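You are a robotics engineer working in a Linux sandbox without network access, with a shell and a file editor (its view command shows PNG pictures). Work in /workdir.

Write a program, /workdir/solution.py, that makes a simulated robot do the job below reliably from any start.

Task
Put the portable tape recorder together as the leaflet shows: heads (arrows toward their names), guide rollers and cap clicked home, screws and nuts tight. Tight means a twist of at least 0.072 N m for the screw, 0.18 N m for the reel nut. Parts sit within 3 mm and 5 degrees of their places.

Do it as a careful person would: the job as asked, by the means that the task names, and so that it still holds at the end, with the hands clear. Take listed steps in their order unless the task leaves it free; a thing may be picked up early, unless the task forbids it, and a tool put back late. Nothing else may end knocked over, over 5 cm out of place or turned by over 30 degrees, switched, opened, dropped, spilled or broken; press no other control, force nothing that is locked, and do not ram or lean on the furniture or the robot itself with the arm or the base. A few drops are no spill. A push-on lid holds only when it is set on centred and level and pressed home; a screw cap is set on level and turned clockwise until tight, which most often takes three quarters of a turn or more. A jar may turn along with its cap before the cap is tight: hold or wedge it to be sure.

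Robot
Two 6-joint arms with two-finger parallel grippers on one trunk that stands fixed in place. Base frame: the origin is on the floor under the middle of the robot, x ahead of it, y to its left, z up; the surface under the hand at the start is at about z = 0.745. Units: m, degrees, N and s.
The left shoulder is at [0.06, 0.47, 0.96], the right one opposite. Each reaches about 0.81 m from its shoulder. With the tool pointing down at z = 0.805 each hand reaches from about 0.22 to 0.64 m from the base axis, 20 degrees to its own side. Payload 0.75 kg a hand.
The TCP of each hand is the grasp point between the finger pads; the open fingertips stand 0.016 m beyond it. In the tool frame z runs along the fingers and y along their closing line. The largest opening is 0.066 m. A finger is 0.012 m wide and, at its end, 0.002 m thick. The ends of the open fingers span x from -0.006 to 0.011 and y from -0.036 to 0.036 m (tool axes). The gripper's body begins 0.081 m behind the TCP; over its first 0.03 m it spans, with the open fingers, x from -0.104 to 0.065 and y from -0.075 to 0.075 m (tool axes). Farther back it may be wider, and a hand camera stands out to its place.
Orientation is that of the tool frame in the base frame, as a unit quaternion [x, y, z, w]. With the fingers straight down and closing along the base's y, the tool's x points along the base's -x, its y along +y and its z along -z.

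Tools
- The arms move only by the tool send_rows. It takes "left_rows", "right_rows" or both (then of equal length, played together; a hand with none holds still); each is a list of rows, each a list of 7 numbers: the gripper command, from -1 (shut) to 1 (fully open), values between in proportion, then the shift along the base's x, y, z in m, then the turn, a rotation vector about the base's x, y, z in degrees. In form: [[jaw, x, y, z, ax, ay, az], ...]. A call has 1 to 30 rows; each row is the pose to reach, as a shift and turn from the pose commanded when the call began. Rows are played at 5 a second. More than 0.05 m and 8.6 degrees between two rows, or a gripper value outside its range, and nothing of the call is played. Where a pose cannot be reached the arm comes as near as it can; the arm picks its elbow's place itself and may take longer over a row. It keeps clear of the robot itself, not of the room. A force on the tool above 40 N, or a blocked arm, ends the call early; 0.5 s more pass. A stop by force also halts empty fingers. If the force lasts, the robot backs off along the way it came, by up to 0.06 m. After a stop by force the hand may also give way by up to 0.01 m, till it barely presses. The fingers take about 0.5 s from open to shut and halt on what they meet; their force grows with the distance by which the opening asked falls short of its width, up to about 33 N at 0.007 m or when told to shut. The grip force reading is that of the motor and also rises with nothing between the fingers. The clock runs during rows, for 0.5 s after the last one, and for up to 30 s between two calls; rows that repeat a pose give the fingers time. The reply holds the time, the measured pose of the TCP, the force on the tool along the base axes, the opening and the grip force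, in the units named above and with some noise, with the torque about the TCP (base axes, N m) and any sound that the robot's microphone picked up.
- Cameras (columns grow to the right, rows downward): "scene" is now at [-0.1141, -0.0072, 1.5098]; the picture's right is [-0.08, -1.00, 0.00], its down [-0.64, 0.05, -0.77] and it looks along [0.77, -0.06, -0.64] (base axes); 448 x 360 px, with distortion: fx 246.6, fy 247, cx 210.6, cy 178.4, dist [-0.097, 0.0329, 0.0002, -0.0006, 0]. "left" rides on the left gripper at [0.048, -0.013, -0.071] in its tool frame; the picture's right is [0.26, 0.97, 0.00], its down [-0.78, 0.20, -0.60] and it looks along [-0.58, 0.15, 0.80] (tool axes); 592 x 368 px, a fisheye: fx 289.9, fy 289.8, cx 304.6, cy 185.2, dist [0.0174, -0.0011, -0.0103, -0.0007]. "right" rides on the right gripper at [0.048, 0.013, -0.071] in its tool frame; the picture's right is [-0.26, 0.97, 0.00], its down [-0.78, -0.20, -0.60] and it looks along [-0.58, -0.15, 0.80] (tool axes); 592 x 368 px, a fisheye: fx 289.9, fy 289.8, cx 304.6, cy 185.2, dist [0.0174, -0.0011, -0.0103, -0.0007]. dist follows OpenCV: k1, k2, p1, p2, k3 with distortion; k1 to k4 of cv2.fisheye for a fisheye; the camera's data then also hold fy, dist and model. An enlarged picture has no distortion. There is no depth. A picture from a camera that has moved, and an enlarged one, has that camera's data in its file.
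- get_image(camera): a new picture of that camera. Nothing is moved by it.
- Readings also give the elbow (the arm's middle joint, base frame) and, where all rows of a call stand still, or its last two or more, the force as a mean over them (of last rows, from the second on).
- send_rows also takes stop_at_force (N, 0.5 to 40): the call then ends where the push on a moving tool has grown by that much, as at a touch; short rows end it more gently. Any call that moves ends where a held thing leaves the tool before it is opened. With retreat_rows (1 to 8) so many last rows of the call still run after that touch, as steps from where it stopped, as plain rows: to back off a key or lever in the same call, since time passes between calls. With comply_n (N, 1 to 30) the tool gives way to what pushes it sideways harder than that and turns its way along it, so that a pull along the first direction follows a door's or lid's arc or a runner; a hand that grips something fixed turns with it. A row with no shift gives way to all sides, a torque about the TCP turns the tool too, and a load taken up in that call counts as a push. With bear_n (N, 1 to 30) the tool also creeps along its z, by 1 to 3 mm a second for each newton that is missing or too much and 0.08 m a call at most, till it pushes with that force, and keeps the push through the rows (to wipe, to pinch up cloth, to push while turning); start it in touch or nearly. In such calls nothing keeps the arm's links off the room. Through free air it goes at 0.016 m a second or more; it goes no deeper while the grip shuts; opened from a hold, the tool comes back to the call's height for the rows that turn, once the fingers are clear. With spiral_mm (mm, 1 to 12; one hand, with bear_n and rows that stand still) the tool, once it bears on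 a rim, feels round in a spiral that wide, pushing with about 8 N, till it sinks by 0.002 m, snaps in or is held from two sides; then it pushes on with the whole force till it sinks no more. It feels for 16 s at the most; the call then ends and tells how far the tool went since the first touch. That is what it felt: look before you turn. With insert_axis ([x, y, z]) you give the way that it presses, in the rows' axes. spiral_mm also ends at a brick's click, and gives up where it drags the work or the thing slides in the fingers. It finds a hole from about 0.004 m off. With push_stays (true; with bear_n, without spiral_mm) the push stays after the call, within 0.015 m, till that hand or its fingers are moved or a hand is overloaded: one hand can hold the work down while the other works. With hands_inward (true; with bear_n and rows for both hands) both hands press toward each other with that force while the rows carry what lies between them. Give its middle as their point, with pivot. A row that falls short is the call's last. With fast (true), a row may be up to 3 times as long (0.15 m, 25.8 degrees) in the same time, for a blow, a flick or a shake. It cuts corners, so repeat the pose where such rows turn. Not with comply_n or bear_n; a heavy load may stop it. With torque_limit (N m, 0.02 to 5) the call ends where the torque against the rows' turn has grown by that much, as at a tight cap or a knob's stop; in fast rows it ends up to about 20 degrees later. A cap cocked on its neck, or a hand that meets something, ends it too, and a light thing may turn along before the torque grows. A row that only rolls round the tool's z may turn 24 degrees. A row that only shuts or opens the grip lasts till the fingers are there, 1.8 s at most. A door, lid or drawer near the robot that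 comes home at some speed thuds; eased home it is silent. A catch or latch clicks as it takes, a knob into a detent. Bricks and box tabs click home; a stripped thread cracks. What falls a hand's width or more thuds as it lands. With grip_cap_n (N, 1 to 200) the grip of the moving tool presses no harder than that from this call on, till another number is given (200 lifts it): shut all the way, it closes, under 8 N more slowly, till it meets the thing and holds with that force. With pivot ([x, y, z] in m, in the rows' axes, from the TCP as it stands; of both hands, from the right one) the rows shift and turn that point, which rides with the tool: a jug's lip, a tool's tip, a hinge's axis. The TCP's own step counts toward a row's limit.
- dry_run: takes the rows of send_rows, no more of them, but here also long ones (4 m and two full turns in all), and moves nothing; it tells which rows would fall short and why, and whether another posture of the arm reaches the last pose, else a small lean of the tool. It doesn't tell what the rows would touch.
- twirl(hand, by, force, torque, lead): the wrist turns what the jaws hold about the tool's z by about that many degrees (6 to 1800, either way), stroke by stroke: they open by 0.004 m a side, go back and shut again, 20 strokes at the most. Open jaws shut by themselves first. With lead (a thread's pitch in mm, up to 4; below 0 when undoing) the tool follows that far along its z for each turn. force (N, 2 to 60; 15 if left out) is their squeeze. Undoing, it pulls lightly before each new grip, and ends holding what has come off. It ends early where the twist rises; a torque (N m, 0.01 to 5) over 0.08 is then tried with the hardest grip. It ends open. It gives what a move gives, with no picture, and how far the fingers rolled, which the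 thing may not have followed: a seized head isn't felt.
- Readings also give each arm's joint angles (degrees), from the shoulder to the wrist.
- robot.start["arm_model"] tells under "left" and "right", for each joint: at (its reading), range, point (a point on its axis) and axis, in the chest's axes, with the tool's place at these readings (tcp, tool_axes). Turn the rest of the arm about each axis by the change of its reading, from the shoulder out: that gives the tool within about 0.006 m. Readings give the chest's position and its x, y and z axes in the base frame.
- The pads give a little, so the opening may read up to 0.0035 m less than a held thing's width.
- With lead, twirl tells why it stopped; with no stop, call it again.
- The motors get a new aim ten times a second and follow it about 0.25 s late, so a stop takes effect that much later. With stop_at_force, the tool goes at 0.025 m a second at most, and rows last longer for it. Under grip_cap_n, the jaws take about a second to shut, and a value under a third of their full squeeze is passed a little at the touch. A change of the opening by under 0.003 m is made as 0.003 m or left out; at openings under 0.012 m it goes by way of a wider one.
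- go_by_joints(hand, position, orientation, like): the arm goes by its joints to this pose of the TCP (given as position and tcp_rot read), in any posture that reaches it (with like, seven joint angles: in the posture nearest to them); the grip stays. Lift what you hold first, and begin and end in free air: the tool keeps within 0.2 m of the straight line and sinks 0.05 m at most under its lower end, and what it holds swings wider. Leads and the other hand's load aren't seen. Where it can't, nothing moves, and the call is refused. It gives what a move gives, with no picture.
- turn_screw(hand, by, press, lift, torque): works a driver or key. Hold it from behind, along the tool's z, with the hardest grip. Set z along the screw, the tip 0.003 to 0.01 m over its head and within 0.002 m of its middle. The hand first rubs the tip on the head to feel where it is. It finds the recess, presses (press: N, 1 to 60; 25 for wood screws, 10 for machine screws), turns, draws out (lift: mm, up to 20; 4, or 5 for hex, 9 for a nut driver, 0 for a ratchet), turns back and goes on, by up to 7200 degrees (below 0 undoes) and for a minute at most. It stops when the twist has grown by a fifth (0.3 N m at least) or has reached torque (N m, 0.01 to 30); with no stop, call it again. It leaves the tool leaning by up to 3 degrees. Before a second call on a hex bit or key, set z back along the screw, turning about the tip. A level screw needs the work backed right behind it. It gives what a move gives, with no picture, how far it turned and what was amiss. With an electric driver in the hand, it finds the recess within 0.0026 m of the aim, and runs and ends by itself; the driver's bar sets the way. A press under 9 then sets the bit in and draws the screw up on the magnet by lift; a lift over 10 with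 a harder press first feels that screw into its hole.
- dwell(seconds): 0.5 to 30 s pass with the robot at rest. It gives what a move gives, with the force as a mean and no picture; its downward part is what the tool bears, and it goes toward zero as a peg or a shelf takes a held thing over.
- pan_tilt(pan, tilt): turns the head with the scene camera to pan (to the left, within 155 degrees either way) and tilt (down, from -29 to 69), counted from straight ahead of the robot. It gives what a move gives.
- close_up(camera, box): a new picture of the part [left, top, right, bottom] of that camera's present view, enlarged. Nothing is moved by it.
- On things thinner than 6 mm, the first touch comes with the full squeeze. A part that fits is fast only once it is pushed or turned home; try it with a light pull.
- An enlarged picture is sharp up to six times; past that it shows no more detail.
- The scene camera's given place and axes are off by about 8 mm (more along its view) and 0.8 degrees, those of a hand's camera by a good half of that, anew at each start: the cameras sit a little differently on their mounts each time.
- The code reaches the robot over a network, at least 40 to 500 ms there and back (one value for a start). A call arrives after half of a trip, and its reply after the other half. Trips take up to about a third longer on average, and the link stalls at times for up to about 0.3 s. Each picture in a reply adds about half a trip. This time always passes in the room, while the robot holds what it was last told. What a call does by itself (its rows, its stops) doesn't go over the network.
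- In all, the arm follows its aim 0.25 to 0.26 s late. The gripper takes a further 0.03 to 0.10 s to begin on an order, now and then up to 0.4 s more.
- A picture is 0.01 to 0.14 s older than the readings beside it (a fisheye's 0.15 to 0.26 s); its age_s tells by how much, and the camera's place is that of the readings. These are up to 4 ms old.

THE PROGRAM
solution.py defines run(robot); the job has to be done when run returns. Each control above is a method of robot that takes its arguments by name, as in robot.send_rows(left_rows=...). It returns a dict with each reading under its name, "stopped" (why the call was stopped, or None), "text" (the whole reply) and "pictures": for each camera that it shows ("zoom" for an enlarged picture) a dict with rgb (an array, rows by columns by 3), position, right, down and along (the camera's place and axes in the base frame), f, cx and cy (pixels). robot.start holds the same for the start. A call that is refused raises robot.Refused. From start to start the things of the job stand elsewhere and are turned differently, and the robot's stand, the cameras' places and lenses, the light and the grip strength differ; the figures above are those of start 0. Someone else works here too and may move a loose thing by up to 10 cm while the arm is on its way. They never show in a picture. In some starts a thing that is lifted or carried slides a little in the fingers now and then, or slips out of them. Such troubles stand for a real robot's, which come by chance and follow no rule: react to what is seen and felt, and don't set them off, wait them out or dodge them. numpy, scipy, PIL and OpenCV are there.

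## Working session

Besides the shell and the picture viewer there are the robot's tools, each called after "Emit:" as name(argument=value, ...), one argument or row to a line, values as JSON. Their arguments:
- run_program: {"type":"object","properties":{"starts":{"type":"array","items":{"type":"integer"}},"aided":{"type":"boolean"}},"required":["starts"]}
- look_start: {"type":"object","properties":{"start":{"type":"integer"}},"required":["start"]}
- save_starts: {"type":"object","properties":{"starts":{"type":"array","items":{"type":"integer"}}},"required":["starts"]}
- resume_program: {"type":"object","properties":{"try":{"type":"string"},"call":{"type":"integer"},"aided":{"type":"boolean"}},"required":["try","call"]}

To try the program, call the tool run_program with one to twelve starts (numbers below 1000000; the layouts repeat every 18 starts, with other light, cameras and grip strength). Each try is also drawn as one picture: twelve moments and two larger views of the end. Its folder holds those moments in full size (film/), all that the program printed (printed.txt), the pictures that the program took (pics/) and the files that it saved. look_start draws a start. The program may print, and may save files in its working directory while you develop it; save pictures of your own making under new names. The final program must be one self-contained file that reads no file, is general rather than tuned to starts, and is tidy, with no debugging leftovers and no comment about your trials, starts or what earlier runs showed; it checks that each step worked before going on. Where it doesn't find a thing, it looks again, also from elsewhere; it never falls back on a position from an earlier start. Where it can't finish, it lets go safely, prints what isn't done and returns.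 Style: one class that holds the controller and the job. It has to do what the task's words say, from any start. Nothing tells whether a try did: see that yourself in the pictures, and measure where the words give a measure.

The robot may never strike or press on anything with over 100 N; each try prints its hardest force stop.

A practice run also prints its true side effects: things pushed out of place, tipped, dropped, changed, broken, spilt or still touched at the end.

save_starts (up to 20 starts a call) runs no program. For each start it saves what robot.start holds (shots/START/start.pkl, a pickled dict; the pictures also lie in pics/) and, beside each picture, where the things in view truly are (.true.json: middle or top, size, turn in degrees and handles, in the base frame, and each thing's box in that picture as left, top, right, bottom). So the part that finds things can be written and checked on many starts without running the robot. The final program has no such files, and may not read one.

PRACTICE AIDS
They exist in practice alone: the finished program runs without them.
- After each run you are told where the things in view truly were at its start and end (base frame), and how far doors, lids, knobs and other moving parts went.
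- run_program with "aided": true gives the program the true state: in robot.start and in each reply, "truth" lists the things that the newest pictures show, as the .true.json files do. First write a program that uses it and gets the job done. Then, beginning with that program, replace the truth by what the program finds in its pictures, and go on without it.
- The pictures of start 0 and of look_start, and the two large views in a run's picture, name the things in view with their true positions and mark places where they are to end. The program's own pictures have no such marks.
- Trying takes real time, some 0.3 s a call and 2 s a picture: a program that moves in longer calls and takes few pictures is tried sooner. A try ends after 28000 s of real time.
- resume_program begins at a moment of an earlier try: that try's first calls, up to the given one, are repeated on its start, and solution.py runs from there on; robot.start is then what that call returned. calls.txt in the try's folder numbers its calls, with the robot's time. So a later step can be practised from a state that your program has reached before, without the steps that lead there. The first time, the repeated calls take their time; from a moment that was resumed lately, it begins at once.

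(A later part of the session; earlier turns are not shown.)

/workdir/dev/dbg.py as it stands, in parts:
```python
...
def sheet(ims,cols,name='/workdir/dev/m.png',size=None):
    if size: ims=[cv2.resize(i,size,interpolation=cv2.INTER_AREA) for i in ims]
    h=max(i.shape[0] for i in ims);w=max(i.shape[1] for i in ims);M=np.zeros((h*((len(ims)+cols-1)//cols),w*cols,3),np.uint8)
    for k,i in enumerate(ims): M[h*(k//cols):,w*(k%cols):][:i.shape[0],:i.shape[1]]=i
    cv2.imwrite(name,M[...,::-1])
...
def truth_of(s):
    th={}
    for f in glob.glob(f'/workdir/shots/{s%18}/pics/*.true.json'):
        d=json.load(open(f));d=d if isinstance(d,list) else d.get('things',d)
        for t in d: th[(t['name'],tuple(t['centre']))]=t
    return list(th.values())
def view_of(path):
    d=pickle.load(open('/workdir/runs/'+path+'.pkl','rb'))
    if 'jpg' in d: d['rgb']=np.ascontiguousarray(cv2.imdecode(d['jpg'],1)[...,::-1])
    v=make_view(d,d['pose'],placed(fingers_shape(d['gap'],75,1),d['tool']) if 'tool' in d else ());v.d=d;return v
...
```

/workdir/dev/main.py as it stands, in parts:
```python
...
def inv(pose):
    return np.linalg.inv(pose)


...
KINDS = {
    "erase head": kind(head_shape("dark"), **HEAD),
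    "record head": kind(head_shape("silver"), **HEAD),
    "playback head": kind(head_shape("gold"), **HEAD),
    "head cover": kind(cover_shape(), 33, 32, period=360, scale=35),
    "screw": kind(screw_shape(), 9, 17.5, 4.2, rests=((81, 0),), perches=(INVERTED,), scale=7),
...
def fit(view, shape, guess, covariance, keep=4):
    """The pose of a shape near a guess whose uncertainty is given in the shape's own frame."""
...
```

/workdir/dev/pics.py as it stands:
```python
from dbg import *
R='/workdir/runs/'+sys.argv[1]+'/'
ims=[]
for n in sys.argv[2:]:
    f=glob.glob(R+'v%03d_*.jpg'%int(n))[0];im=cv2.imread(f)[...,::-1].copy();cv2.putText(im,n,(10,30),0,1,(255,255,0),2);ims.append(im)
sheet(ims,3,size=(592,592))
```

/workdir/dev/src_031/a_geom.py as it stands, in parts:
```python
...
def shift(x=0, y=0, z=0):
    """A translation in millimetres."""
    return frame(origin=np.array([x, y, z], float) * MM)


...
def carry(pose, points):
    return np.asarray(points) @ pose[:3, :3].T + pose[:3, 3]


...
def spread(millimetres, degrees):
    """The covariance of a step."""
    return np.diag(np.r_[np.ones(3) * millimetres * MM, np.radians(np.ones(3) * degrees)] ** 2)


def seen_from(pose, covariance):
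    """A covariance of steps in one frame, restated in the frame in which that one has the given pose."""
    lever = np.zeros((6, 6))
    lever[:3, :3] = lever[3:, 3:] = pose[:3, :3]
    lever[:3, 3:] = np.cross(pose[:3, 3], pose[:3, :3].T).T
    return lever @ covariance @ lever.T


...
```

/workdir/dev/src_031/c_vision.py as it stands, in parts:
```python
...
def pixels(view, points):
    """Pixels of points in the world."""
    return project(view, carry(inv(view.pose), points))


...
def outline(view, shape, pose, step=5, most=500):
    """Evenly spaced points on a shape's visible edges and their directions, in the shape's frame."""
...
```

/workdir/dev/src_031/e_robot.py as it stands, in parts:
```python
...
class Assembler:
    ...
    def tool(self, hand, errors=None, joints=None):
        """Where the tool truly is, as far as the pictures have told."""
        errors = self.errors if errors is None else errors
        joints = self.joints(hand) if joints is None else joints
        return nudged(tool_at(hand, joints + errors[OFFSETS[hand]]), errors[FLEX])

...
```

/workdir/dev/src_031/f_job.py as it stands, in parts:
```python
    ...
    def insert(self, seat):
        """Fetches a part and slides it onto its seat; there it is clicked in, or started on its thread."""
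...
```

```bash
cd /workdir; python3 - <<'E'
import sys;sys.path.insert(0,'dev')
from dbg import *
print([ (t['name'],t.get('size')) for t in truth_of(0) if t['name'] in('screw','reel nut','head cover','reel table','empty reel')])
part=KINDS['screw'];ims=[]
def crop(v,pose,shape):
    c=pixels(v,carry(pose,(0,0,.01)));r=110;k=600/(2*r)
    im=(np.sqrt(v.rgb/255)*255).astype(np.uint8);M=np.float32([[k,0,300-k*c[0]],[0,k,300-k*c[1]]]);im=cv2.warpAffine(im,M,(600,600),flags=cv2.INTER_CUBIC)
    p,_=outline(v,shape,pose,5,2000)
    for u in pixels(v,carry(pose,p)): cv2.circle(im,tuple(np.round(((u-c)*k+300)*16).astype(int).tolist()),16,(0,255,0),-1,cv2.LINE_AA,4)
    return im
for run,n in (('197',54),('197',66),('190',None),('196',None),('180',None),('189',None)):
    L=[l for l in open(f'runs/031_start{run}/log.txt') if '##' not in l];on=False
    if n is None:
        for i,l in enumerate(L):
            if '=====' in l: on='screw' in l and 'insert' in l
            if on and ' look ' in l and 'held' in L[i+1] and 'rec' in L[i+2]: n=int(l.split()[-1][1:]);break
    v=view_of(f'031_start{run}/v%03d'%n);d=v.d;pose=[t[1] for t in d['things'] if t[3]][0];tool=d['tool']
    r=fit(v,part.shape,tool@pose,seen_from(inv(pose)@shift(z=12),spread((1,.6,1),(2,2,2))),4);print(run,n,r.score,v.f,v.size,carry(inv(tool)@r.pose,(0,0,.0175))*1e3)
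    ims.append(crop(v,r.pose,part.shape))
sheet(ims,3)
E
```

```text
[('head cover', [0.15, 0.033, 0.034]), ('reel table', [0.054, 0.054, 0.014]), ('empty reel', [0.127, 0.125, 0.011]), ('reel table', [0.054, 0.054, 0.014]), ('empty reel', [0.127, 0.125, 0.011]), ('screw', [0.009, 0.009, 0.02]), ('screw', [0.009, 0.009, 0.02])]
197 54 0.6217200411586963 391.7 [592 592] [ 0.53 -0.07 13.29]
197 66 0.6974237717928815 391.7 [592 592] [ 0.61 -0.07 14.06]
190 65 0.7480308084658409 391.7 [592 592] [ 1.25 -0.29 14.11]
196 49 0.6498604848685898 391.7 [592 592] [ 0.76  0.74 12.77]
180 43 0.6251267185806089 391.7 [592 592] [ 1.24 -0.03 12.74]
189 48 0.6661591607201767 391.7 [592 592] [ 0.46 -0.01 12.85]
```

View /workdir/dev/m.png

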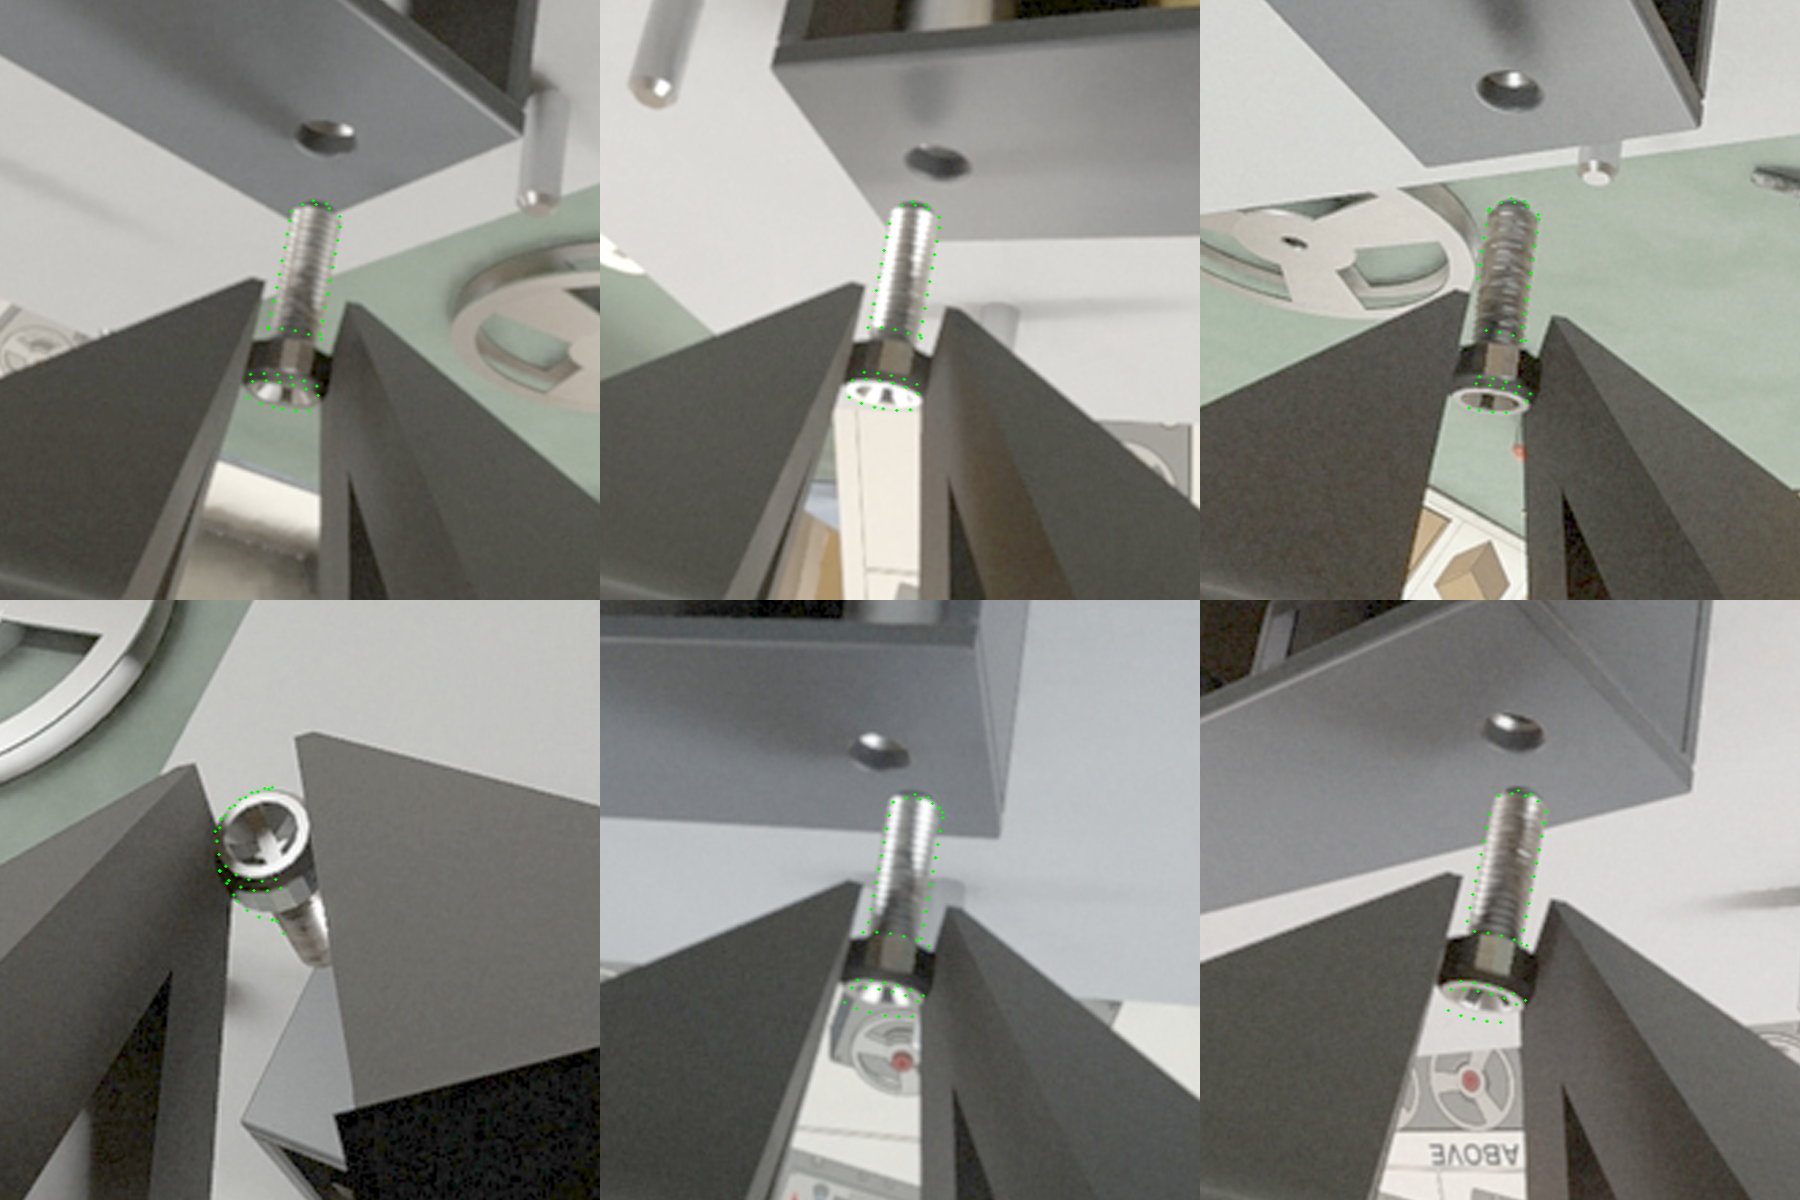

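```bash
cd /workdir; sed -n 100,106p runs/031_start186/calls.txt | cut -c1-400; ls runs/031_start186/pics | head -8;  ls runs/031_start186/pics | wc -l; ls runs/031_start180/pics | wc -l; grep -v "##" runs/031_start186/log.txt | awk '$1>=90' | cut -c1-200 | head -50
```

```text
100 201.2 s close_up
101 201.3 s close_up
102 227.4 s send_rows
103 228.1 s send_rows
104 228.2 s close_up
105 232.3 s send_rows
106 233.1 s send_rows
000_left.json
000_left.png
000_right.json
000_right.png
000_scene.json
000_scene.png
010_scene.json
010_scene.png
128
354
   120 look left -> v008
   120   rest erase head True 0.74 0.63 moved [0.79 0.39 0.04] at [451.2  12.8 754.1] tilt 90.11
   130   settle 10 calls, miss [-0.  -0.5 -0.4] of 1.5 Fz 1.4
   130 look left -> v009
   138   settle 9 calls, miss [ 0.2 -0.4 -1. ] of 0.6 Fz -3.2
   141   settle 3 calls, miss [ 0.4 -0.2  0.1] of 0.6 Fz 1.9
   141   second 0.67 [ 0.5 -0.1 -0.4  0.6 -0.4  0.1]
   142   grip 0 -> 15.4 33.6
   144   !! stopped in row 3 (left hand): the held thing left the tool; the commanded pose is now the measured one ['follow', 'g', 'glide', 'lift', 'take']
   144 MISHAP erase head: stopped in row 3 (left hand): the held thing left the tool; the commanded pose is now the measured one
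   144    in ['run', 'advance', 'insert', 'fetch', 'take', 'lift', 'glide']
   145   grip 10.0 -> 10.1 0.1
   151 overview [1918  692] -> v010
   151   spot 0.84 [590.1 -48.2 813.1] -92.0
   151   things 0.74 block:1.51 emeel:1.40 emeel:1.38 reble:1.52 reble:1.46 hever:1.18 scver:1.01 guler:1.35 guler:1.33 piler:1.37 renut:1.35 renut:1.31 rocap:1.38 screw:1.32 plead:1.28 reead:1.32 scr
   151 SURVEY 19 rec [597.  -36.8 814.4] -91.86 err [ 0.4 -0.3  0.2 -1.3 -0.3 -1.8] [-1.8 -0.3  0.2  4.3  0.2  2. ] [-11.6   8.   -0.1   0.   -0.    0.1] cpu 70.69 MB 291
   151 ===== erase head 0 insert
   151 state at call 82
   182 look left -> v011
   182   rest erase head True 0.81 0.52 moved [-2.2  0.2  0.3] at [465.9  12.8 754.2] tilt 90.03
   189 look left -> v012
   189   rest erase head True 0.82 0.5 moved [-0.02  0.23 -0.2 ] at [465.9  13.  754. ] tilt 90.02
   189 MISHAP erase head: there is no way to bring the erase head to its place
   189    in ['run', 'advance', 'insert', 'fetch']
   195   grip 66 -> 65.8 0.1
   200 overview [1918  692] -> v013
   200   spot 0.84 [590.1 -48.2 813.1] -92.0
   200   things 0.74 block:1.51 emeel:1.40 emeel:1.38 reble:1.52 reble:1.48 hever:1.19 scver:1.04 guler:1.35 guler:1.32 piler:1.37 renut:1.35 renut:1.31 rocap:1.37 screw:1.31 reead:1.33 plead:1.25 cae
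   200 SURVEY 19 rec [597.  -36.8 814.4] -91.86 err [ 0.4 -0.3  0.2 -1.3 -0.3 -1.8] [-1.8 -0.3  0.2  4.3  0.2  2. ] [-11.6   8.   -0.1   0.   -0.    0.1] cpu 101.11 MB 306
   200 ===== erase head 0 insert
   200 state at call 101
   228 look left -> v014
   228   rest erase head True 0.81 0.57 moved [-2.2  0.2  0.3] at [465.9  12.8 754.2] tilt 90.02
   233 look left -> v015
   233   rest erase head True 0.82 0.6 moved [-0.01  0.25 -0.07] at [465.9  13.  754.1] tilt 90.04
   233 MISHAP erase head: there is no way to bring the erase head to its place
   233    in ['run', 'advance', 'insert', 'fetch']
   236   grip 66 -> 65.8 0.0
   242 overview [1918  692] -> v016
   242   spot 0.85 [590.1 -48.2 813.1] -92.0
   242   things 0.74 block:1.51 emeel:1.40 emeel:1.38 reble:1.52 reble:1.46 hever:1.19 scver:1.05 guler:1.35 guler:1.32 piler:1.36 renut:1.35 renut:1.30 rocap:1.37 screw:1.34 reead:1.32 plead:1.26 scr
   242 SURVEY 19 rec [597.  -36.8 814.4] -91.86 err [ 0.4 -0.3  0.2 -1.3 -0.3 -1.8] [-1.8 -0.3  0.2  4.3  0.2  2. ] [-11.6   8.   -0.1   0.   -0.    0.1] cpu 126.03 MB 306
   242 ===== erase head 0 insert
   242 state at call 120
   270 look left -> v017
   270   rest erase head True 0.82 0.58 moved [-2.3  0.8 -0.1] at [465.9  13.4 753.8] tilt 89.99
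   276 look left -> v018
   276   rest erase head True 0.78 0.6 moved [-0.22  0.14  0.22] at [465.6  13.6 754. ] tilt 89.99
   276 MISHAP erase head: there is no way to bring the erase head to its place
   276    in ['run', 'advance', 'insert', 'fetch']
```

```bash
cd /workdir; grep -v "##" runs/031_start187/log.txt | awk '$1>=1385 && $1<=1990' | grep -vE "settle|state at|  rec True|things|spot|overview" | cut -c1-170 | head -190
```

```text
  1386   second 0.9 [-0.3  0.3 -0.2  0.2  0.2 -0.1]
  1386   grip 0 -> 23.3 32.8
  1392 look right -> v091
  1392   held 0.86 grip at [2.2 0.  9.4] slid [-0.21  0.03  0.22] [0.1 0.2 0.1] gap 23.3
  1402 look right -> v092
  1402   held 0.85 grip at [2.2 0.  9.5] slid [-0.    0.01  0.02] [-0. -0. -0.] gap 23.3
  1408     creep False 4 -0.2 -0.2 3.2 | [-0.3  0.7 16.8] 0.5 F [-3. -1.  0.]
  1410     creep True 2 0.7 0.3 2.3 | [ 0.1 -0.5 13.5] 0.8 F [-4. -3.  1.]
  1411     slide 3 push 0 [-0.   0.1  8.7] 0.1 F [ 0. -1.  2.]
  1412     slide 3 push 0 [ 0.2 -0.5  2.9] 0.2 F [-2. -0.  2.]
  1413 look right -> v093
  1413   held 0.88 grip at [2.2 0.  9.4] slid [ 0.02  0.   -0.02] [ 0.   0.2 -0. ] gap 23.3
  1416     press 3 push 10 [ 0.1 -0.3  1.2] 0.2 F [ 2.  0. 12.]
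  1417     press 3 push 14 [ 0.27 -0.13  0.11] 0.1 F [ 4.  0. 17.]
  1418     press 2 push 0 [ 0.43 -0.28  0.33] 0.2 F [-4. -4.  0.]
  1420   grip 34 -> 34.3 0.0
  1422 look right -> v094
  1422   MEASURE guide roller True 0.84 [ 0.2 -0.2  0.2] yaw 0.11 tilt 0.59 truth []
  1422 ===== guide roller 10 finish
  1422 ===== reel table 11 insert
  1422 TAKE reel table left lean 35 cost 0.85 rise 0.0 last True end [559.5  20.5 812.8] -50 0 tilts 35 35 cpu 126.43
  1437 look left -> v095
  1437   rest reel table True 0.75 0.97 moved [ 1.5  0.5 -0.2] at [378.  182.4 751.2] tilt 0.16
  1439 look left -> v096
  1444   second 0.9 [ 0.1 -0.1 -0.  -0.1  0.1  0.1]
  1446   grip 0 -> 51.8 33.0
  1452 look left -> v097
  1452   held 0.95 grip at [ 3.2  0.1 10.6] slid [-0.28  0.09  0.26] [-0.  -0.   0.2] gap 51.8
  1456 look left -> v098
  1456   held 0.96 grip at [ 3.3  0.1 10.6] slid [0.   0.02 0.01] [-0.  0.  0.] gap 51.8
  1465     creep True 1 -0.3 0.3 4.1 | [-0.5 -0.2 36.6] 0.7 F [-7.  6. -1.]
  1468     creep False 4 -0.2 0.5 2.9 | [-0.1  1.3 36.5] 0.7 F [-4.  3.  5.]
  1470     slide 3 push 0 [ 0.8  3.7 36.6] 1.1 F [0. 0. 6.]
  1474     slide 17 push 3 [ 0.8  1.1 36.5] 0.4 F [ 7. -6.  3.]
  1475     slide 3 push 0 [ 2.1  1.5 36.8] 0.8 F [ 2. -1.  3.]
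  1479     slide 17 push 3 [ 1.7  0.8 36.6] 0.2 F [ 5. -5.  4.]
  1480     slide 3 push 0 [ 2.7  2.4 36.7] 0.9 F [ 0. -0.  2.]
  1484     slide 17 push 3 [ 1.2  1.5 36.4] 0.3 F [ 7. -5.  3.]
  1485     slide 3 push 0 [ 1.7  1.9 36.5] 0.8 F [-6.  3.  2.]
  1488 look left -> v099
  1488   held 0.94 grip at [ 3.2  0.1 10.6] slid [-0.02 -0.    0.01] [-0.   0.2  0.1] gap 51.8
  1492 look left -> v100
  1492   held 0.95 grip at [ 3.2  0.1 10.6] slid [ 0.02  0.   -0.  ] [ 0.  0. -0.] gap 51.8
  1504     creep False 4 0.3 -0.1 3.8 | [ 0.2  0.9 39.1] 0.3 F [0. 1. 1.]
  1507     creep False 4 0.9 -0.2 5.4 | [ 1.1  1.6 36. ] 0.4 F [ 3. -1.  6.]
  1509     slide 3 push 0 [ 1.3  1.8 36.1] 0.7 F [0. 1. 4.]
  1513     slide 17 push 3 [ 0.7 -0.7 36. ] 0.3 F [ 0. -1.  0.]
  1514     slide 3 push 0 [ 1.8  1.3 36. ] 0.7 F [ 3. -3.  4.]
  1518     slide 17 push 3 [ 1.  -0.2 35.9] 0.1 F [ 9. -7.  0.]
  1519     slide 3 push 0 [ 1.3  0.4 35.9] 0.3 F [-5.  4.  3.]
  1523     slide 17 push 3 [ 1.3 -0.3 35.7] 0.3 F [ 9. -7.  1.]
  1524     slide 3 push 0 [ 2.7  0.4 35.8] 0.5 F [ 1. -2.  2.]
  1528 look left -> v101
  1528   held 0.95 grip at [ 3.2  0.1 10.5] slid [-0.01  0.01 -0.09] [-0.1  0.5 -0.1] gap 51.8
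  1534 look left -> v102
  1534   held 0.95 grip at [ 3.2  0.1 10.5] slid [-0.02 -0.01  0.01] [ 0. -0. -0.] gap 51.8
  1541     creep True 2 0.4 1.2 4.0 | [ 0.8 -0.  36.3] 0.3 F [-6.  5.  1.]
  1544     creep False 4 -0.0 -0.0 2.6 | [ 1.8  0.9 35.8] 0.5 F [-6.  5.  3.]
  1546     slide 3 push 0 [ 4.4  1.3 36.1] 0.8 F [ 0. -0.  2.]
  1550     slide 17 push 3 [ 1.   0.2 36. ] 0.2 F [ 8. -7. -2.]
  1551     slide 3 push 0 [ 2.5  1.3 36. ] 0.8 F [-3.  2.  2.]
  1555     slide 17 push 3 [ 0.2  0.9 36. ] 0.1 F [ 7. -6. -1.]
  1556     slide 3 push 0 [ 1.5  3.2 36.1] 1.1 F [ 4. -3.  5.]
  1560     slide 17 push 3 [ 0.7  1.4 35.8] 0.2 F [ 8. -7.  0.]
  1562     slide 3 push 0 [ 1.4  3.6 35.9] 1.0 F [ 3. -2.  5.]
  1563 MISHAP reel table: the reel table does not go onto its place
  1563    in ['run', 'advance', 'insert']
  1570 look left -> v103
  1570   held 0.95 grip at [ 3.3  0.1 10.5] slid [ 0.03 -0.01 -0.02] [0.  0.5 0.1] gap 51.8
  1574   grip 63 -> 62.9 0.1
  1577   grip 66 -> 65.8 0.0
  1582 SURVEY 19 rec [518.6 -51.  812.9] -89.82 err [-0.8  0.2 -0.1  1.6  0.  -2.1] [ 0.8 -0.1  0.7 -2.6 -0.   1.8] [-1.9  2.2 -1.6 -0.  -0.  -1.4] cpu 142.92 MB 298
  1582 ===== reel table 11 insert
  1582 TAKE reel table left lean -40 cost 1.01 rise 0.0 last True end [560.4  21.1 812.9] 110 0 tilts 40 40 cpu 143.56
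  1600 look left -> v105
  1600   rest reel table True 0.9 0.91 moved [ 1.6  0.8 -0.8] at [378.5 182.2 750.4] tilt 0.11
  1604 look left -> v106
  1613   second 0.93 [ 0.1  0.2 -0.1  0.   0.   0.2]
  1615   grip 0 -> 51.8 32.7
  1621 look left -> v107
  1621   held 0.99 grip at [ 2.5  0.1 11. ] slid [-0.    0.13 -0.09] [-0.3 -0.   0.1] gap 51.8
  1631 look left -> v108
  1631   held 0.99 grip at [ 2.5  0.1 11. ] slid [-0.01 -0.    0.  ] [-0.   0.1  0. ] gap 51.8
  1643     creep False 4 -0.1 -0.4 2.8 | [-0.8 -0.6 36.5] 0.4 F [ 9. -6. -1.]
  1646     creep False 4 -0.6 0.8 2.8 | [ 0.5 -1.  35. ] 0.4 F [-0.  0.  1.]
  1648     slide 3 push 0 [-0.8 -0.9 26.9] 0.3 F [-3.  2.  2.]
  1649     slide 3 push 0 [ 0.5  1.1 23. ] 0.5 F [-0. -0.  2.]
  1650     slide 3 push 0 [ 0.4  0.2 18.4] 0.2 F [0. 0. 2.]
  1651     slide 3 push 0 [-0.1  0.6 14.8] 0.1 F [ 0. -2.  3.]
  1652     slide 3 push 0 [-0.5  0.   9.2] 0.1 F [-2.  1.  2.]
  1654     slide 3 push 0 [-0.1  0.2  4.7] 0.1 F [ 0. -0.  2.]
  1655     slide 3 push 0 [-0.1  0.4  1.7] 0.2 F [0. 0. 1.]
  1656     slide 3 push 0 [0.08 0.51 0.04] 0.3 F [-7.  4.  4.]
  1658   grip 63 -> 62.9 0.0
  1660 look left -> v109
  1660   MEASURE reel table True 0.94 [0.3 0.4 0.3] yaw 0.53 tilt 1.18 truth []
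  1660 ===== reel table 11 finish
  1660 ===== reel table 12 insert
  1660 TAKE reel table right lean 15 cost 0.22 rise 0.0 last True end [ 558.8 -123.4  812.9] 30 0 tilts 15 15 cpu 146.41
  1673 look right -> v110
  1673   rest reel table True 0.57 0.93 moved [-2.   0.4 -1.9] at [ 443.4 -308.8  749.3] tilt 0.06
  1676 look right -> v111
  1683   second 0.91 [ 0.3 -0.1  0.3  0.1  0.  -0.1]
  1684   grip 0 -> 52.8 33.4
  1690 look right -> v112
  1690   held 0.93 grip at [ 2.5 -0.1 10. ] slid [-0.24 -0.06  0.35] [0.  0.1 0.1] gap 52.8
  1694 look right -> v113
  1694   held 0.92 grip at [ 2.5 -0.  10. ] slid [ 0.    0.01 -0.  ] [ 0. -0. -0.] gap 52.8
  1707     creep False 4 0.4 -0.0 4.5 | [ 1.  -1.8 35.6] 0.5 F [-4. -2.  0.]
  1710     creep False 4 -1.8 -1.0 1.9 | [-0.4  0.6 33.3] 0.5 F [-0. -0.  0.]
  1711     slide 3 push 0 [ 0.3 -0.5 27.2] 0.1 F [1. 1. 2.]
  1712     slide 3 push 0 [ 0.1  0.2 20.8] 0.4 F [3. 2. 2.]
  1714     slide 3 push 0 [ 0.1  0.  14.9] 0.3 F [-3. -3.  1.]
  1715     slide 3 push 0 [-0.4 -0.2  8.8] 0.2 F [ 0. -1.  2.]
  1716     slide 3 push 0 [-0.3 -0.1  3.3] 0.3 F [2. 2. 2.]
  1717     slide 3 push 0 [-0.3  1.1  0.2] 0.6 F [ 1. -0.  7.]
  1719   grip 63 -> 62.6 0.0
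  1721 look right -> v114
  1721   MEASURE reel table True 0.88 [ 1.2 -3.2 -0.1] yaw 0.17 tilt 0.37 truth []
  1721 ===== reel table 12 finish
  1721 ===== empty reel 13 insert
  1721 TAKE empty reel left lean 30 cost 0.54 rise 0.0 last True end [568.5  21.7 826.8] -2 0 tilts 30 30 cpu 149.85
  1733 look left -> v115
  1733   rest empty reel True 0.6 0.87 moved [ 3.9 -0.8 -0.8] at [623.9 300.2 749.5] tilt 0.13
  1736 look left -> v116
  1750   second 0.81 [-0.1 -0.2  0.1 -0.   0.1  0. ]
  1751   grip 0 -> 7.7 33.0
  1757 look left -> v117
  1757   held 0.84 grip at [-14.4  -3.1  20.1] slid [ 0.2   0.44 -0.02] [-0.2  0.1 -0.6] gap 7.7
  1757   rec False 0.20 0.30 0.37 360 [ 3.3 -6.2  2.1 -0.1 -0.5  1.7]
  1766 look left -> v118
  1766   held 0.85 grip at [-14.6  -3.1  20.4] slid [-0.2  -0.05  0.37] [ 0.3 -0.   0. ] gap 7.7
  1766   rec False 0.32 0.35 0.38 316 [ 3.4 -6.6  0.7  0.1  0.   1.6]
  1772     creep True 3 0.1 -0.0 3.7 | [-0.3 -0.1 22.7] 0.3 F [-2.  2.  1.]
  1775     creep False 4 -0.1 0.3 3.0 | [ 0.5  0.8 19.5] 0.5 F [ 5. -4.  4.]
  1776     slide 3 push 0 [ 0.4  0.9 17.6] 0.6 F [ 3. -3.  4.]
  1777     slide 3 push 0 [ 0.8  0.5 17.3] 0.8 F [0. 0. 4.]
  1778     slide 3 push 6 [-0.6 -1.  12.3] 0.6 F [ 2. -1.  7.]
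  1780     slide 3 push 0 [ 1.1  2.3 13.7] 0.9 F [ 1. -0.  5.]
  1781     slide 3 push 10 [-3.4 -1.9 -0.5] 1.1 F [ 3. -1.  7.]
  1783   grip 17.5 -> 17.3 0.1
  1786 look left -> v119
  1786   rec False 0.20 0.21 0.22 310 [ 1.2  3.5 -0.1 -0.1  0.   1.1]
  1786   MEASURE empty reel False 0.1 [-3.2 -0.2  0.4] yaw 90.73 tilt 0.69 truth []
  1786 MISHAP empty reel: the empty reel does not show on its place
  1786    in ['run', 'advance', 'insert', 'inspect']
  1787   grip 27.3 -> 27.1 0.1
  1796 look left -> v120
  1796   MEASURE empty reel False 0.14 [-3.2 -0.2  0.4] yaw 90.73 tilt 0.69 truth []
  1801 SURVEY 18 rec [520.2 -51.2 812.7] -90.34 err [-0.8  0.3 -0.2  1.6  0.  -2.1] [ 0.8 -0.1  0.6 -2.6 -0.   1.7] [-1.6  3.8 -1.8 -0.   0.  -2. ] cpu 165.14 MB 336
  1801 ===== empty reel 13 insert
  1801 TAKE empty reel right lean 35 cost 1.2 rise 0.0 last True end [562.6  20.5 826.7] -150 0 tilts 35 35 cpu 165.35
  1818 look right -> v122
  1818   rest empty reel True 0.51 0.78 moved [ 0.2 -0.9 -2.7] at [ 582.  -319.2  747.7] tilt 0.36
  1822 look right -> v123
  1829   second 0.79 [ 0.2  0.  -0.3  0.2  0.1 -0.4]
  1830   grip 0 -> 7.7 33.2
  1838 look right -> v124
  1838   held 0.84 grip at [18.5  3.2 -0.2] slid [-0.69 -0.34  0.78] [-0.9  0.4  0.2] gap 7.7
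  1838   rec False 0.29 0.32 0.39 364 [13.7  6.9 -1.3  0.3 -0.4 -2.1]
  1842 look right -> v125
  1842   held 0.82 grip at [18.5  3.2 -0.2] slid [-0.01 -0.   -0.  ] [-0.  0. -0.] gap 7.7
  1842   rec False 0.22 0.28 0.38 367 [17.8  4.6 -0.3 -0.1 -0.1 -2.3]
  1853     creep False 4 -0.1 0.1 3.3 | [ 0.3  0.  23.6] 0.3 F [ 2.  1. -0.]
  1856     creep False 4 0.0 -0.3 3.9 | [-0.  -0.3 19.6] 0.5 F [1. 0. 1.]
  1858     slide 3 push 0 [-1.  -0.2 17.2] 0.2 F [-2. -1.  2.]
  1859     slide 3 push 0 [-1.3  0.4 16.8] 0.4 F [-2. -1.  3.]
  1860     slide 3 push 6 [ 0.4 -0.1 10.5] 0.2 F [1. 3. 6.]
  1861     slide 3 push 0 [-0.5  0.5 10.9] 0.3 F [-3. -1.  3.]
  1862     slide 3 push 10 [-0.1  0.1  8.3] 0.2 F [ 2.  3. 10.]
  1864     slide 3 push 0 [-1.1  1.3  9.3] 0.7 F [-6. -6.  4.]
  1865     slide 3 push 15 [-0.2  0.4  5.4] 0.0 F [ 1.  3. 15.]
  1866     slide 3 push 0 [-1.   1.4  6.3] 0.5 F [-4. -4.  4.]
  1870 look right -> v126
  1870   held 0.88 grip at [18.7  3.1  0.1] slid [ 0.17 -0.12  0.3 ] [-0.4 -2.3 -0.1] gap 7.7
  1870   rec False 0.29 0.29 0.40 368 [11.7  9.6  0.3  0.3  0.  -1.9]
  1874 look right -> v127
  1874   held 0.85 grip at [18.7  3.2  0.1] slid [-0.02  0.07  0.04] [0.1 0.  0.1] gap 7.7
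  1874   rec False 0.23 0.22 0.37 370 [19.3  5.1 -0.7 -0.  -0.3 -2.1]
  1882     creep True 3 -0.1 0.3 3.5 | [ 0.4 -0.2 21.3] 0.9 F [-3. -4.  0.]
  1886     creep False 4 -0.2 -0.4 1.6 | [ 1.1 -1.1 15.6] 1.4 F [-2. -2.  0.]
  1887     slide 3 push 0 [-0.9  0.3 11.8] 0.4 F [1. 2. 2.]
  1888     slide 3 push 0 [-1.1  0.6 11. ] 0.8 F [-1. -1.  5.]
  1889     slide 3 push 6 [-1.   0.7 10. ] 0.7 F [3. 3. 8.]
  1890     slide 3 push 0 [-1.1  0.7 10.5] 0.5 F [-3. -2.  4.]
  1892     slide 3 push 10 [-0.5  0.4  8.5] 0.5 F [-2. -2. 10.]
  1893     slide 3 push 0 [-0.6  0.8  8.7] 0.5 F [-3. -1.  5.]
  1894     slide 3 push 15 [-0.2  0.8  5.1] 0.4 F [ 4.  5. 16.]
  1895     slide 3 push 0 [-0.4  1.3  6. ] 0.7 F [-5. -4.  4.]
  1899 look right -> v128
```

```bash
cd /workdir; grep -v "##" runs/031_start187/log.txt | awk '$1>=1385 && $1<=1802' | grep -E "  rec |look|=====|SURVEY" | cut -c1-170 | awk '/look/{printf "%s %s %s ",$1,$3,$5;next}{print}' | cut -c1-160; python3 dev/pics.py 031_start187 97 98 107 108 112 113 114 117 120
```

```text
1392 right v091   1392   rec True 0.76 264 [0.8 0.1 0.3 0.2 0.2 0.2]
1402 right v092   1402   rec True 0.74 267 [ 0.1 -0.1  0.3  0.1  0.2  0. ]
1413 right v093   1413   rec True 0.75 304 [-0.1  0.2 -0.3 -0.1  0.  -0. ]
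1422 right v094   1422   rec True 0.78 287 [ 0.4 -0.1  0.4  0.   0.1  0.1]
  1422 ===== guide roller 10 finish
  1422 ===== reel table 11 insert
1437 left v095 1439 left v096 1452 left v097   1452   rec True 0.81 76 [ 0.5 -0.8  0.1  0.1  0.1 -0.2]
1456 left v098   1456   rec True 0.66 0.73 0.83 63 [ 1.5  2.2 -0.1 -0.   0.  -2. ]
1488 left v099   1488   rec True 0.76 102 [1.6 0.7 0.2 0.1 0.  0. ]
1492 left v100   1492   rec True 0.76 71 [ 0.2  0.2  0.3  0.1  0.1 -0.1]
1528 left v101   1528   rec True 0.73 115 [ 0.3  0.4 -0.   0.1  0.1  0. ]
1534 left v102   1534   rec True 0.69 85 [ 0.2  0.   0.2  0.  -0.  -0. ]
1570 left v103   1582 SURVEY 19 rec [518.6 -51.  812.9] -89.82 err [-0.8  0.2 -0.1  1.6  0.  -2.1] [ 0.8 -0.1  0.7 -2.6 -0.   1.8] [-1.9  2.2 -1.6 -0.  -0.  -1.
  1582 ===== reel table 11 insert
1600 left v105 1604 left v106 1621 left v107   1621   rec True 0.93 121 [ 0.5 -2.1  0.5 -0.2 -0.1 -0.4]
1631 left v108   1631   rec True 0.88 103 [-0.1  0.3  0.2 -0.1 -0.1 -0. ]
1660 left v109   1660   rec True 0.85 126 [ 0.1 -0.2  0.  -0.1 -0.1  0.1]
  1660 ===== reel table 11 finish
  1660 ===== reel table 12 insert
1673 right v110 1676 right v111 1690 right v112   1690   rec True 0.92 111 [ 0.3  0.4  0.3 -0.1  0.1  0.3]
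1694 right v113   1694   rec True 0.92 103 [-0.  -0.1 -0.  -0.1  0.1  0. ]
1721 right v114   1721   rec True 0.58 0.61 0.70 201 [-2.7  6.7  0.4 -0.   0.1 -1.9]
  1721 ===== reel table 12 finish
  1721 ===== empty reel 13 insert
1733 left v115 1736 left v116 1757 left v117   1757   rec False 0.20 0.30 0.37 360 [ 3.3 -6.2  2.1 -0.1 -0.5  1.7]
1766 left v118   1766   rec False 0.32 0.35 0.38 316 [ 3.4 -6.6  0.7  0.1  0.   1.6]
1786 left v119   1786   rec False 0.20 0.21 0.22 310 [ 1.2  3.5 -0.1 -0.1  0.   1.1]
1796 left v120   1796   rec True 0.46 0.67 0.70 233 [ 3.3 -6.9  0.3  0.1 -0.1  1.7]
  1801 SURVEY 18 rec [520.2 -51.2 812.7] -90.34 err [-0.8  0.3 -0.2  1.6  0.  -2.1] [ 0.8 -0.1  0.6 -2.6 -0.   1.7] [-1.6  3.8 -1.8 -0.   0.  -2. ] cpu 165.14 M
  1801 ===== empty reel 13 insert
```

View /workdir/dev/m.png

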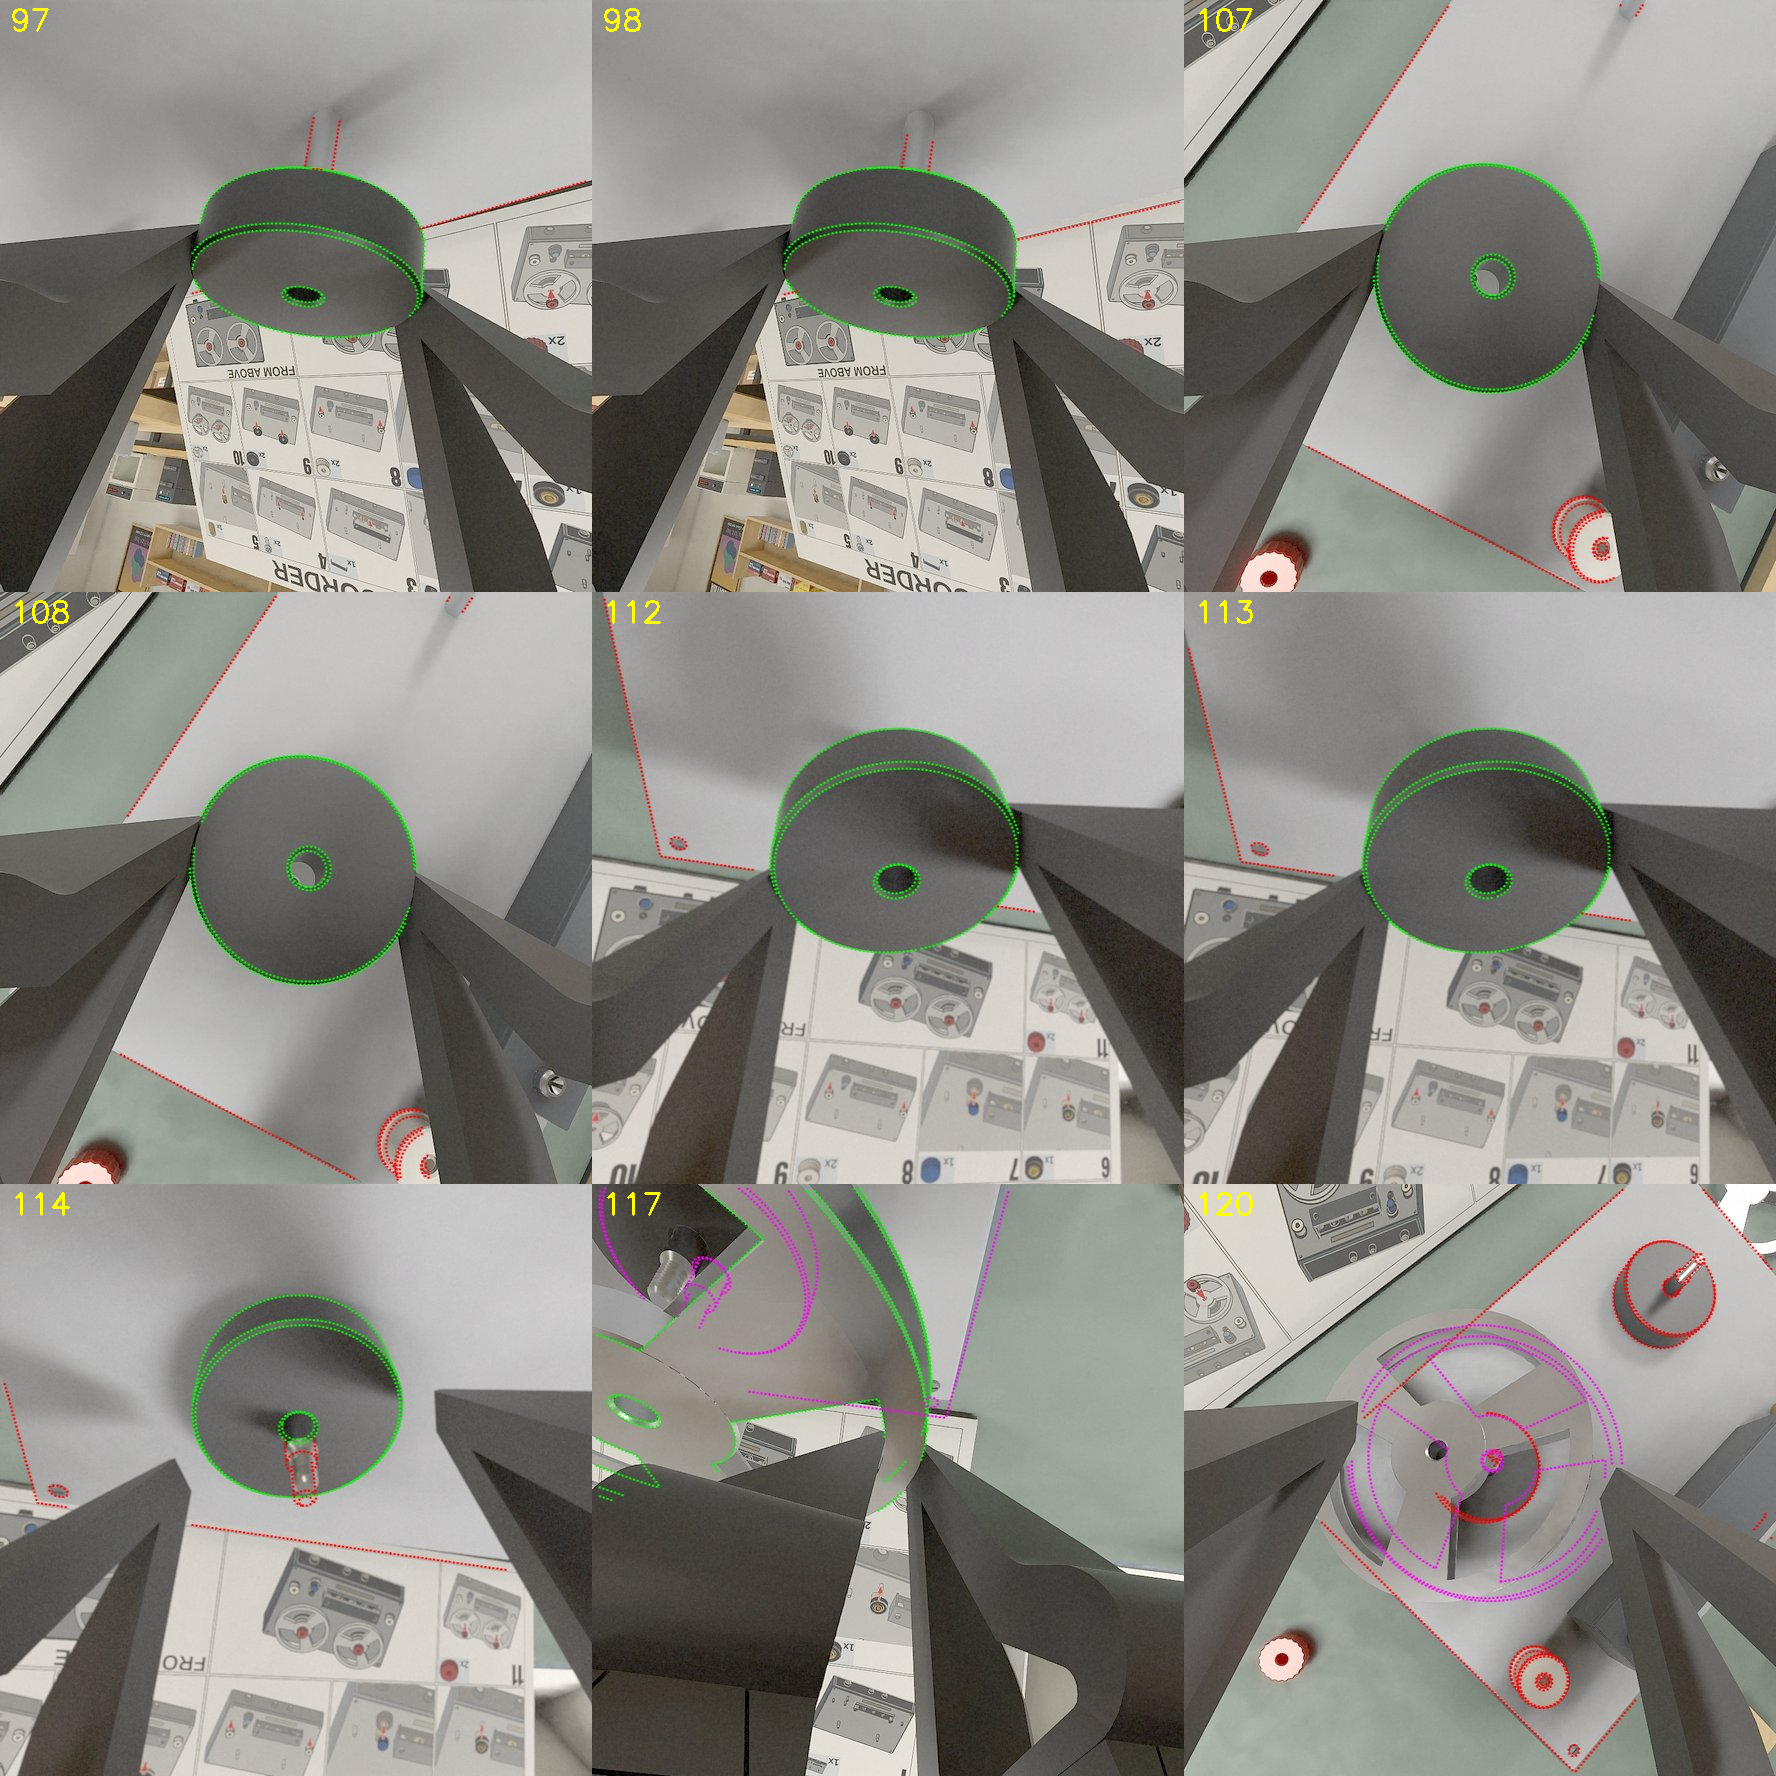

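```bash
cd /workdir; grep -v "##" runs/031_start186/log.txt | awk '$1>=60 && $1<=120' | cut -c1-200 | grep -E "TAKE|SURVEY"; python3 - <<'E'
import sys;sys.path.insert(0,'dev')
from dbg import *
R='runs/031_start186/'
ims=[cv2.imread(glob.glob(R+'v%03d_left.jpg'%n)[0])[...,::-1] for n in (8,9,11,12)]
f=cv2.imread(R+'v010_floor.png')[...,::-1];print(f.shape);ims.append(cv2.resize(f[180:330,280:460],(592,493),interpolation=cv2.INTER_NEAREST))
h=cv2.imread(R+'v010_head.jpg')[...,::-1];ims.append(h[100:692,650:1242])
sheet(ims,3)
E
cat dev/t_state.py | head -30
```

```text
    83 SURVEY 19 rec [597.  -36.8 814.4] -91.86 err [ 0.4 -0.3  0.2 -1.3 -0.3 -1.8] [-1.8 -0.3  0.2  4.3  0.2  2. ] [-11.6   8.   -0.1   0.   -0.    0.1] cpu 44.57 MB 291
    83 TAKE erase head left lean 105 cost 7.86 rise 8.0 last False end [394.  141.4 754. ] 27 90 tilts 15 15 cpu 49.49
(425, 750, 3)
from harness import *
def load(path):
    s=main.Assembler.__new__(main.Assembler);restore(s,'/workdir/runs/'+path+'.pkl');return s
```

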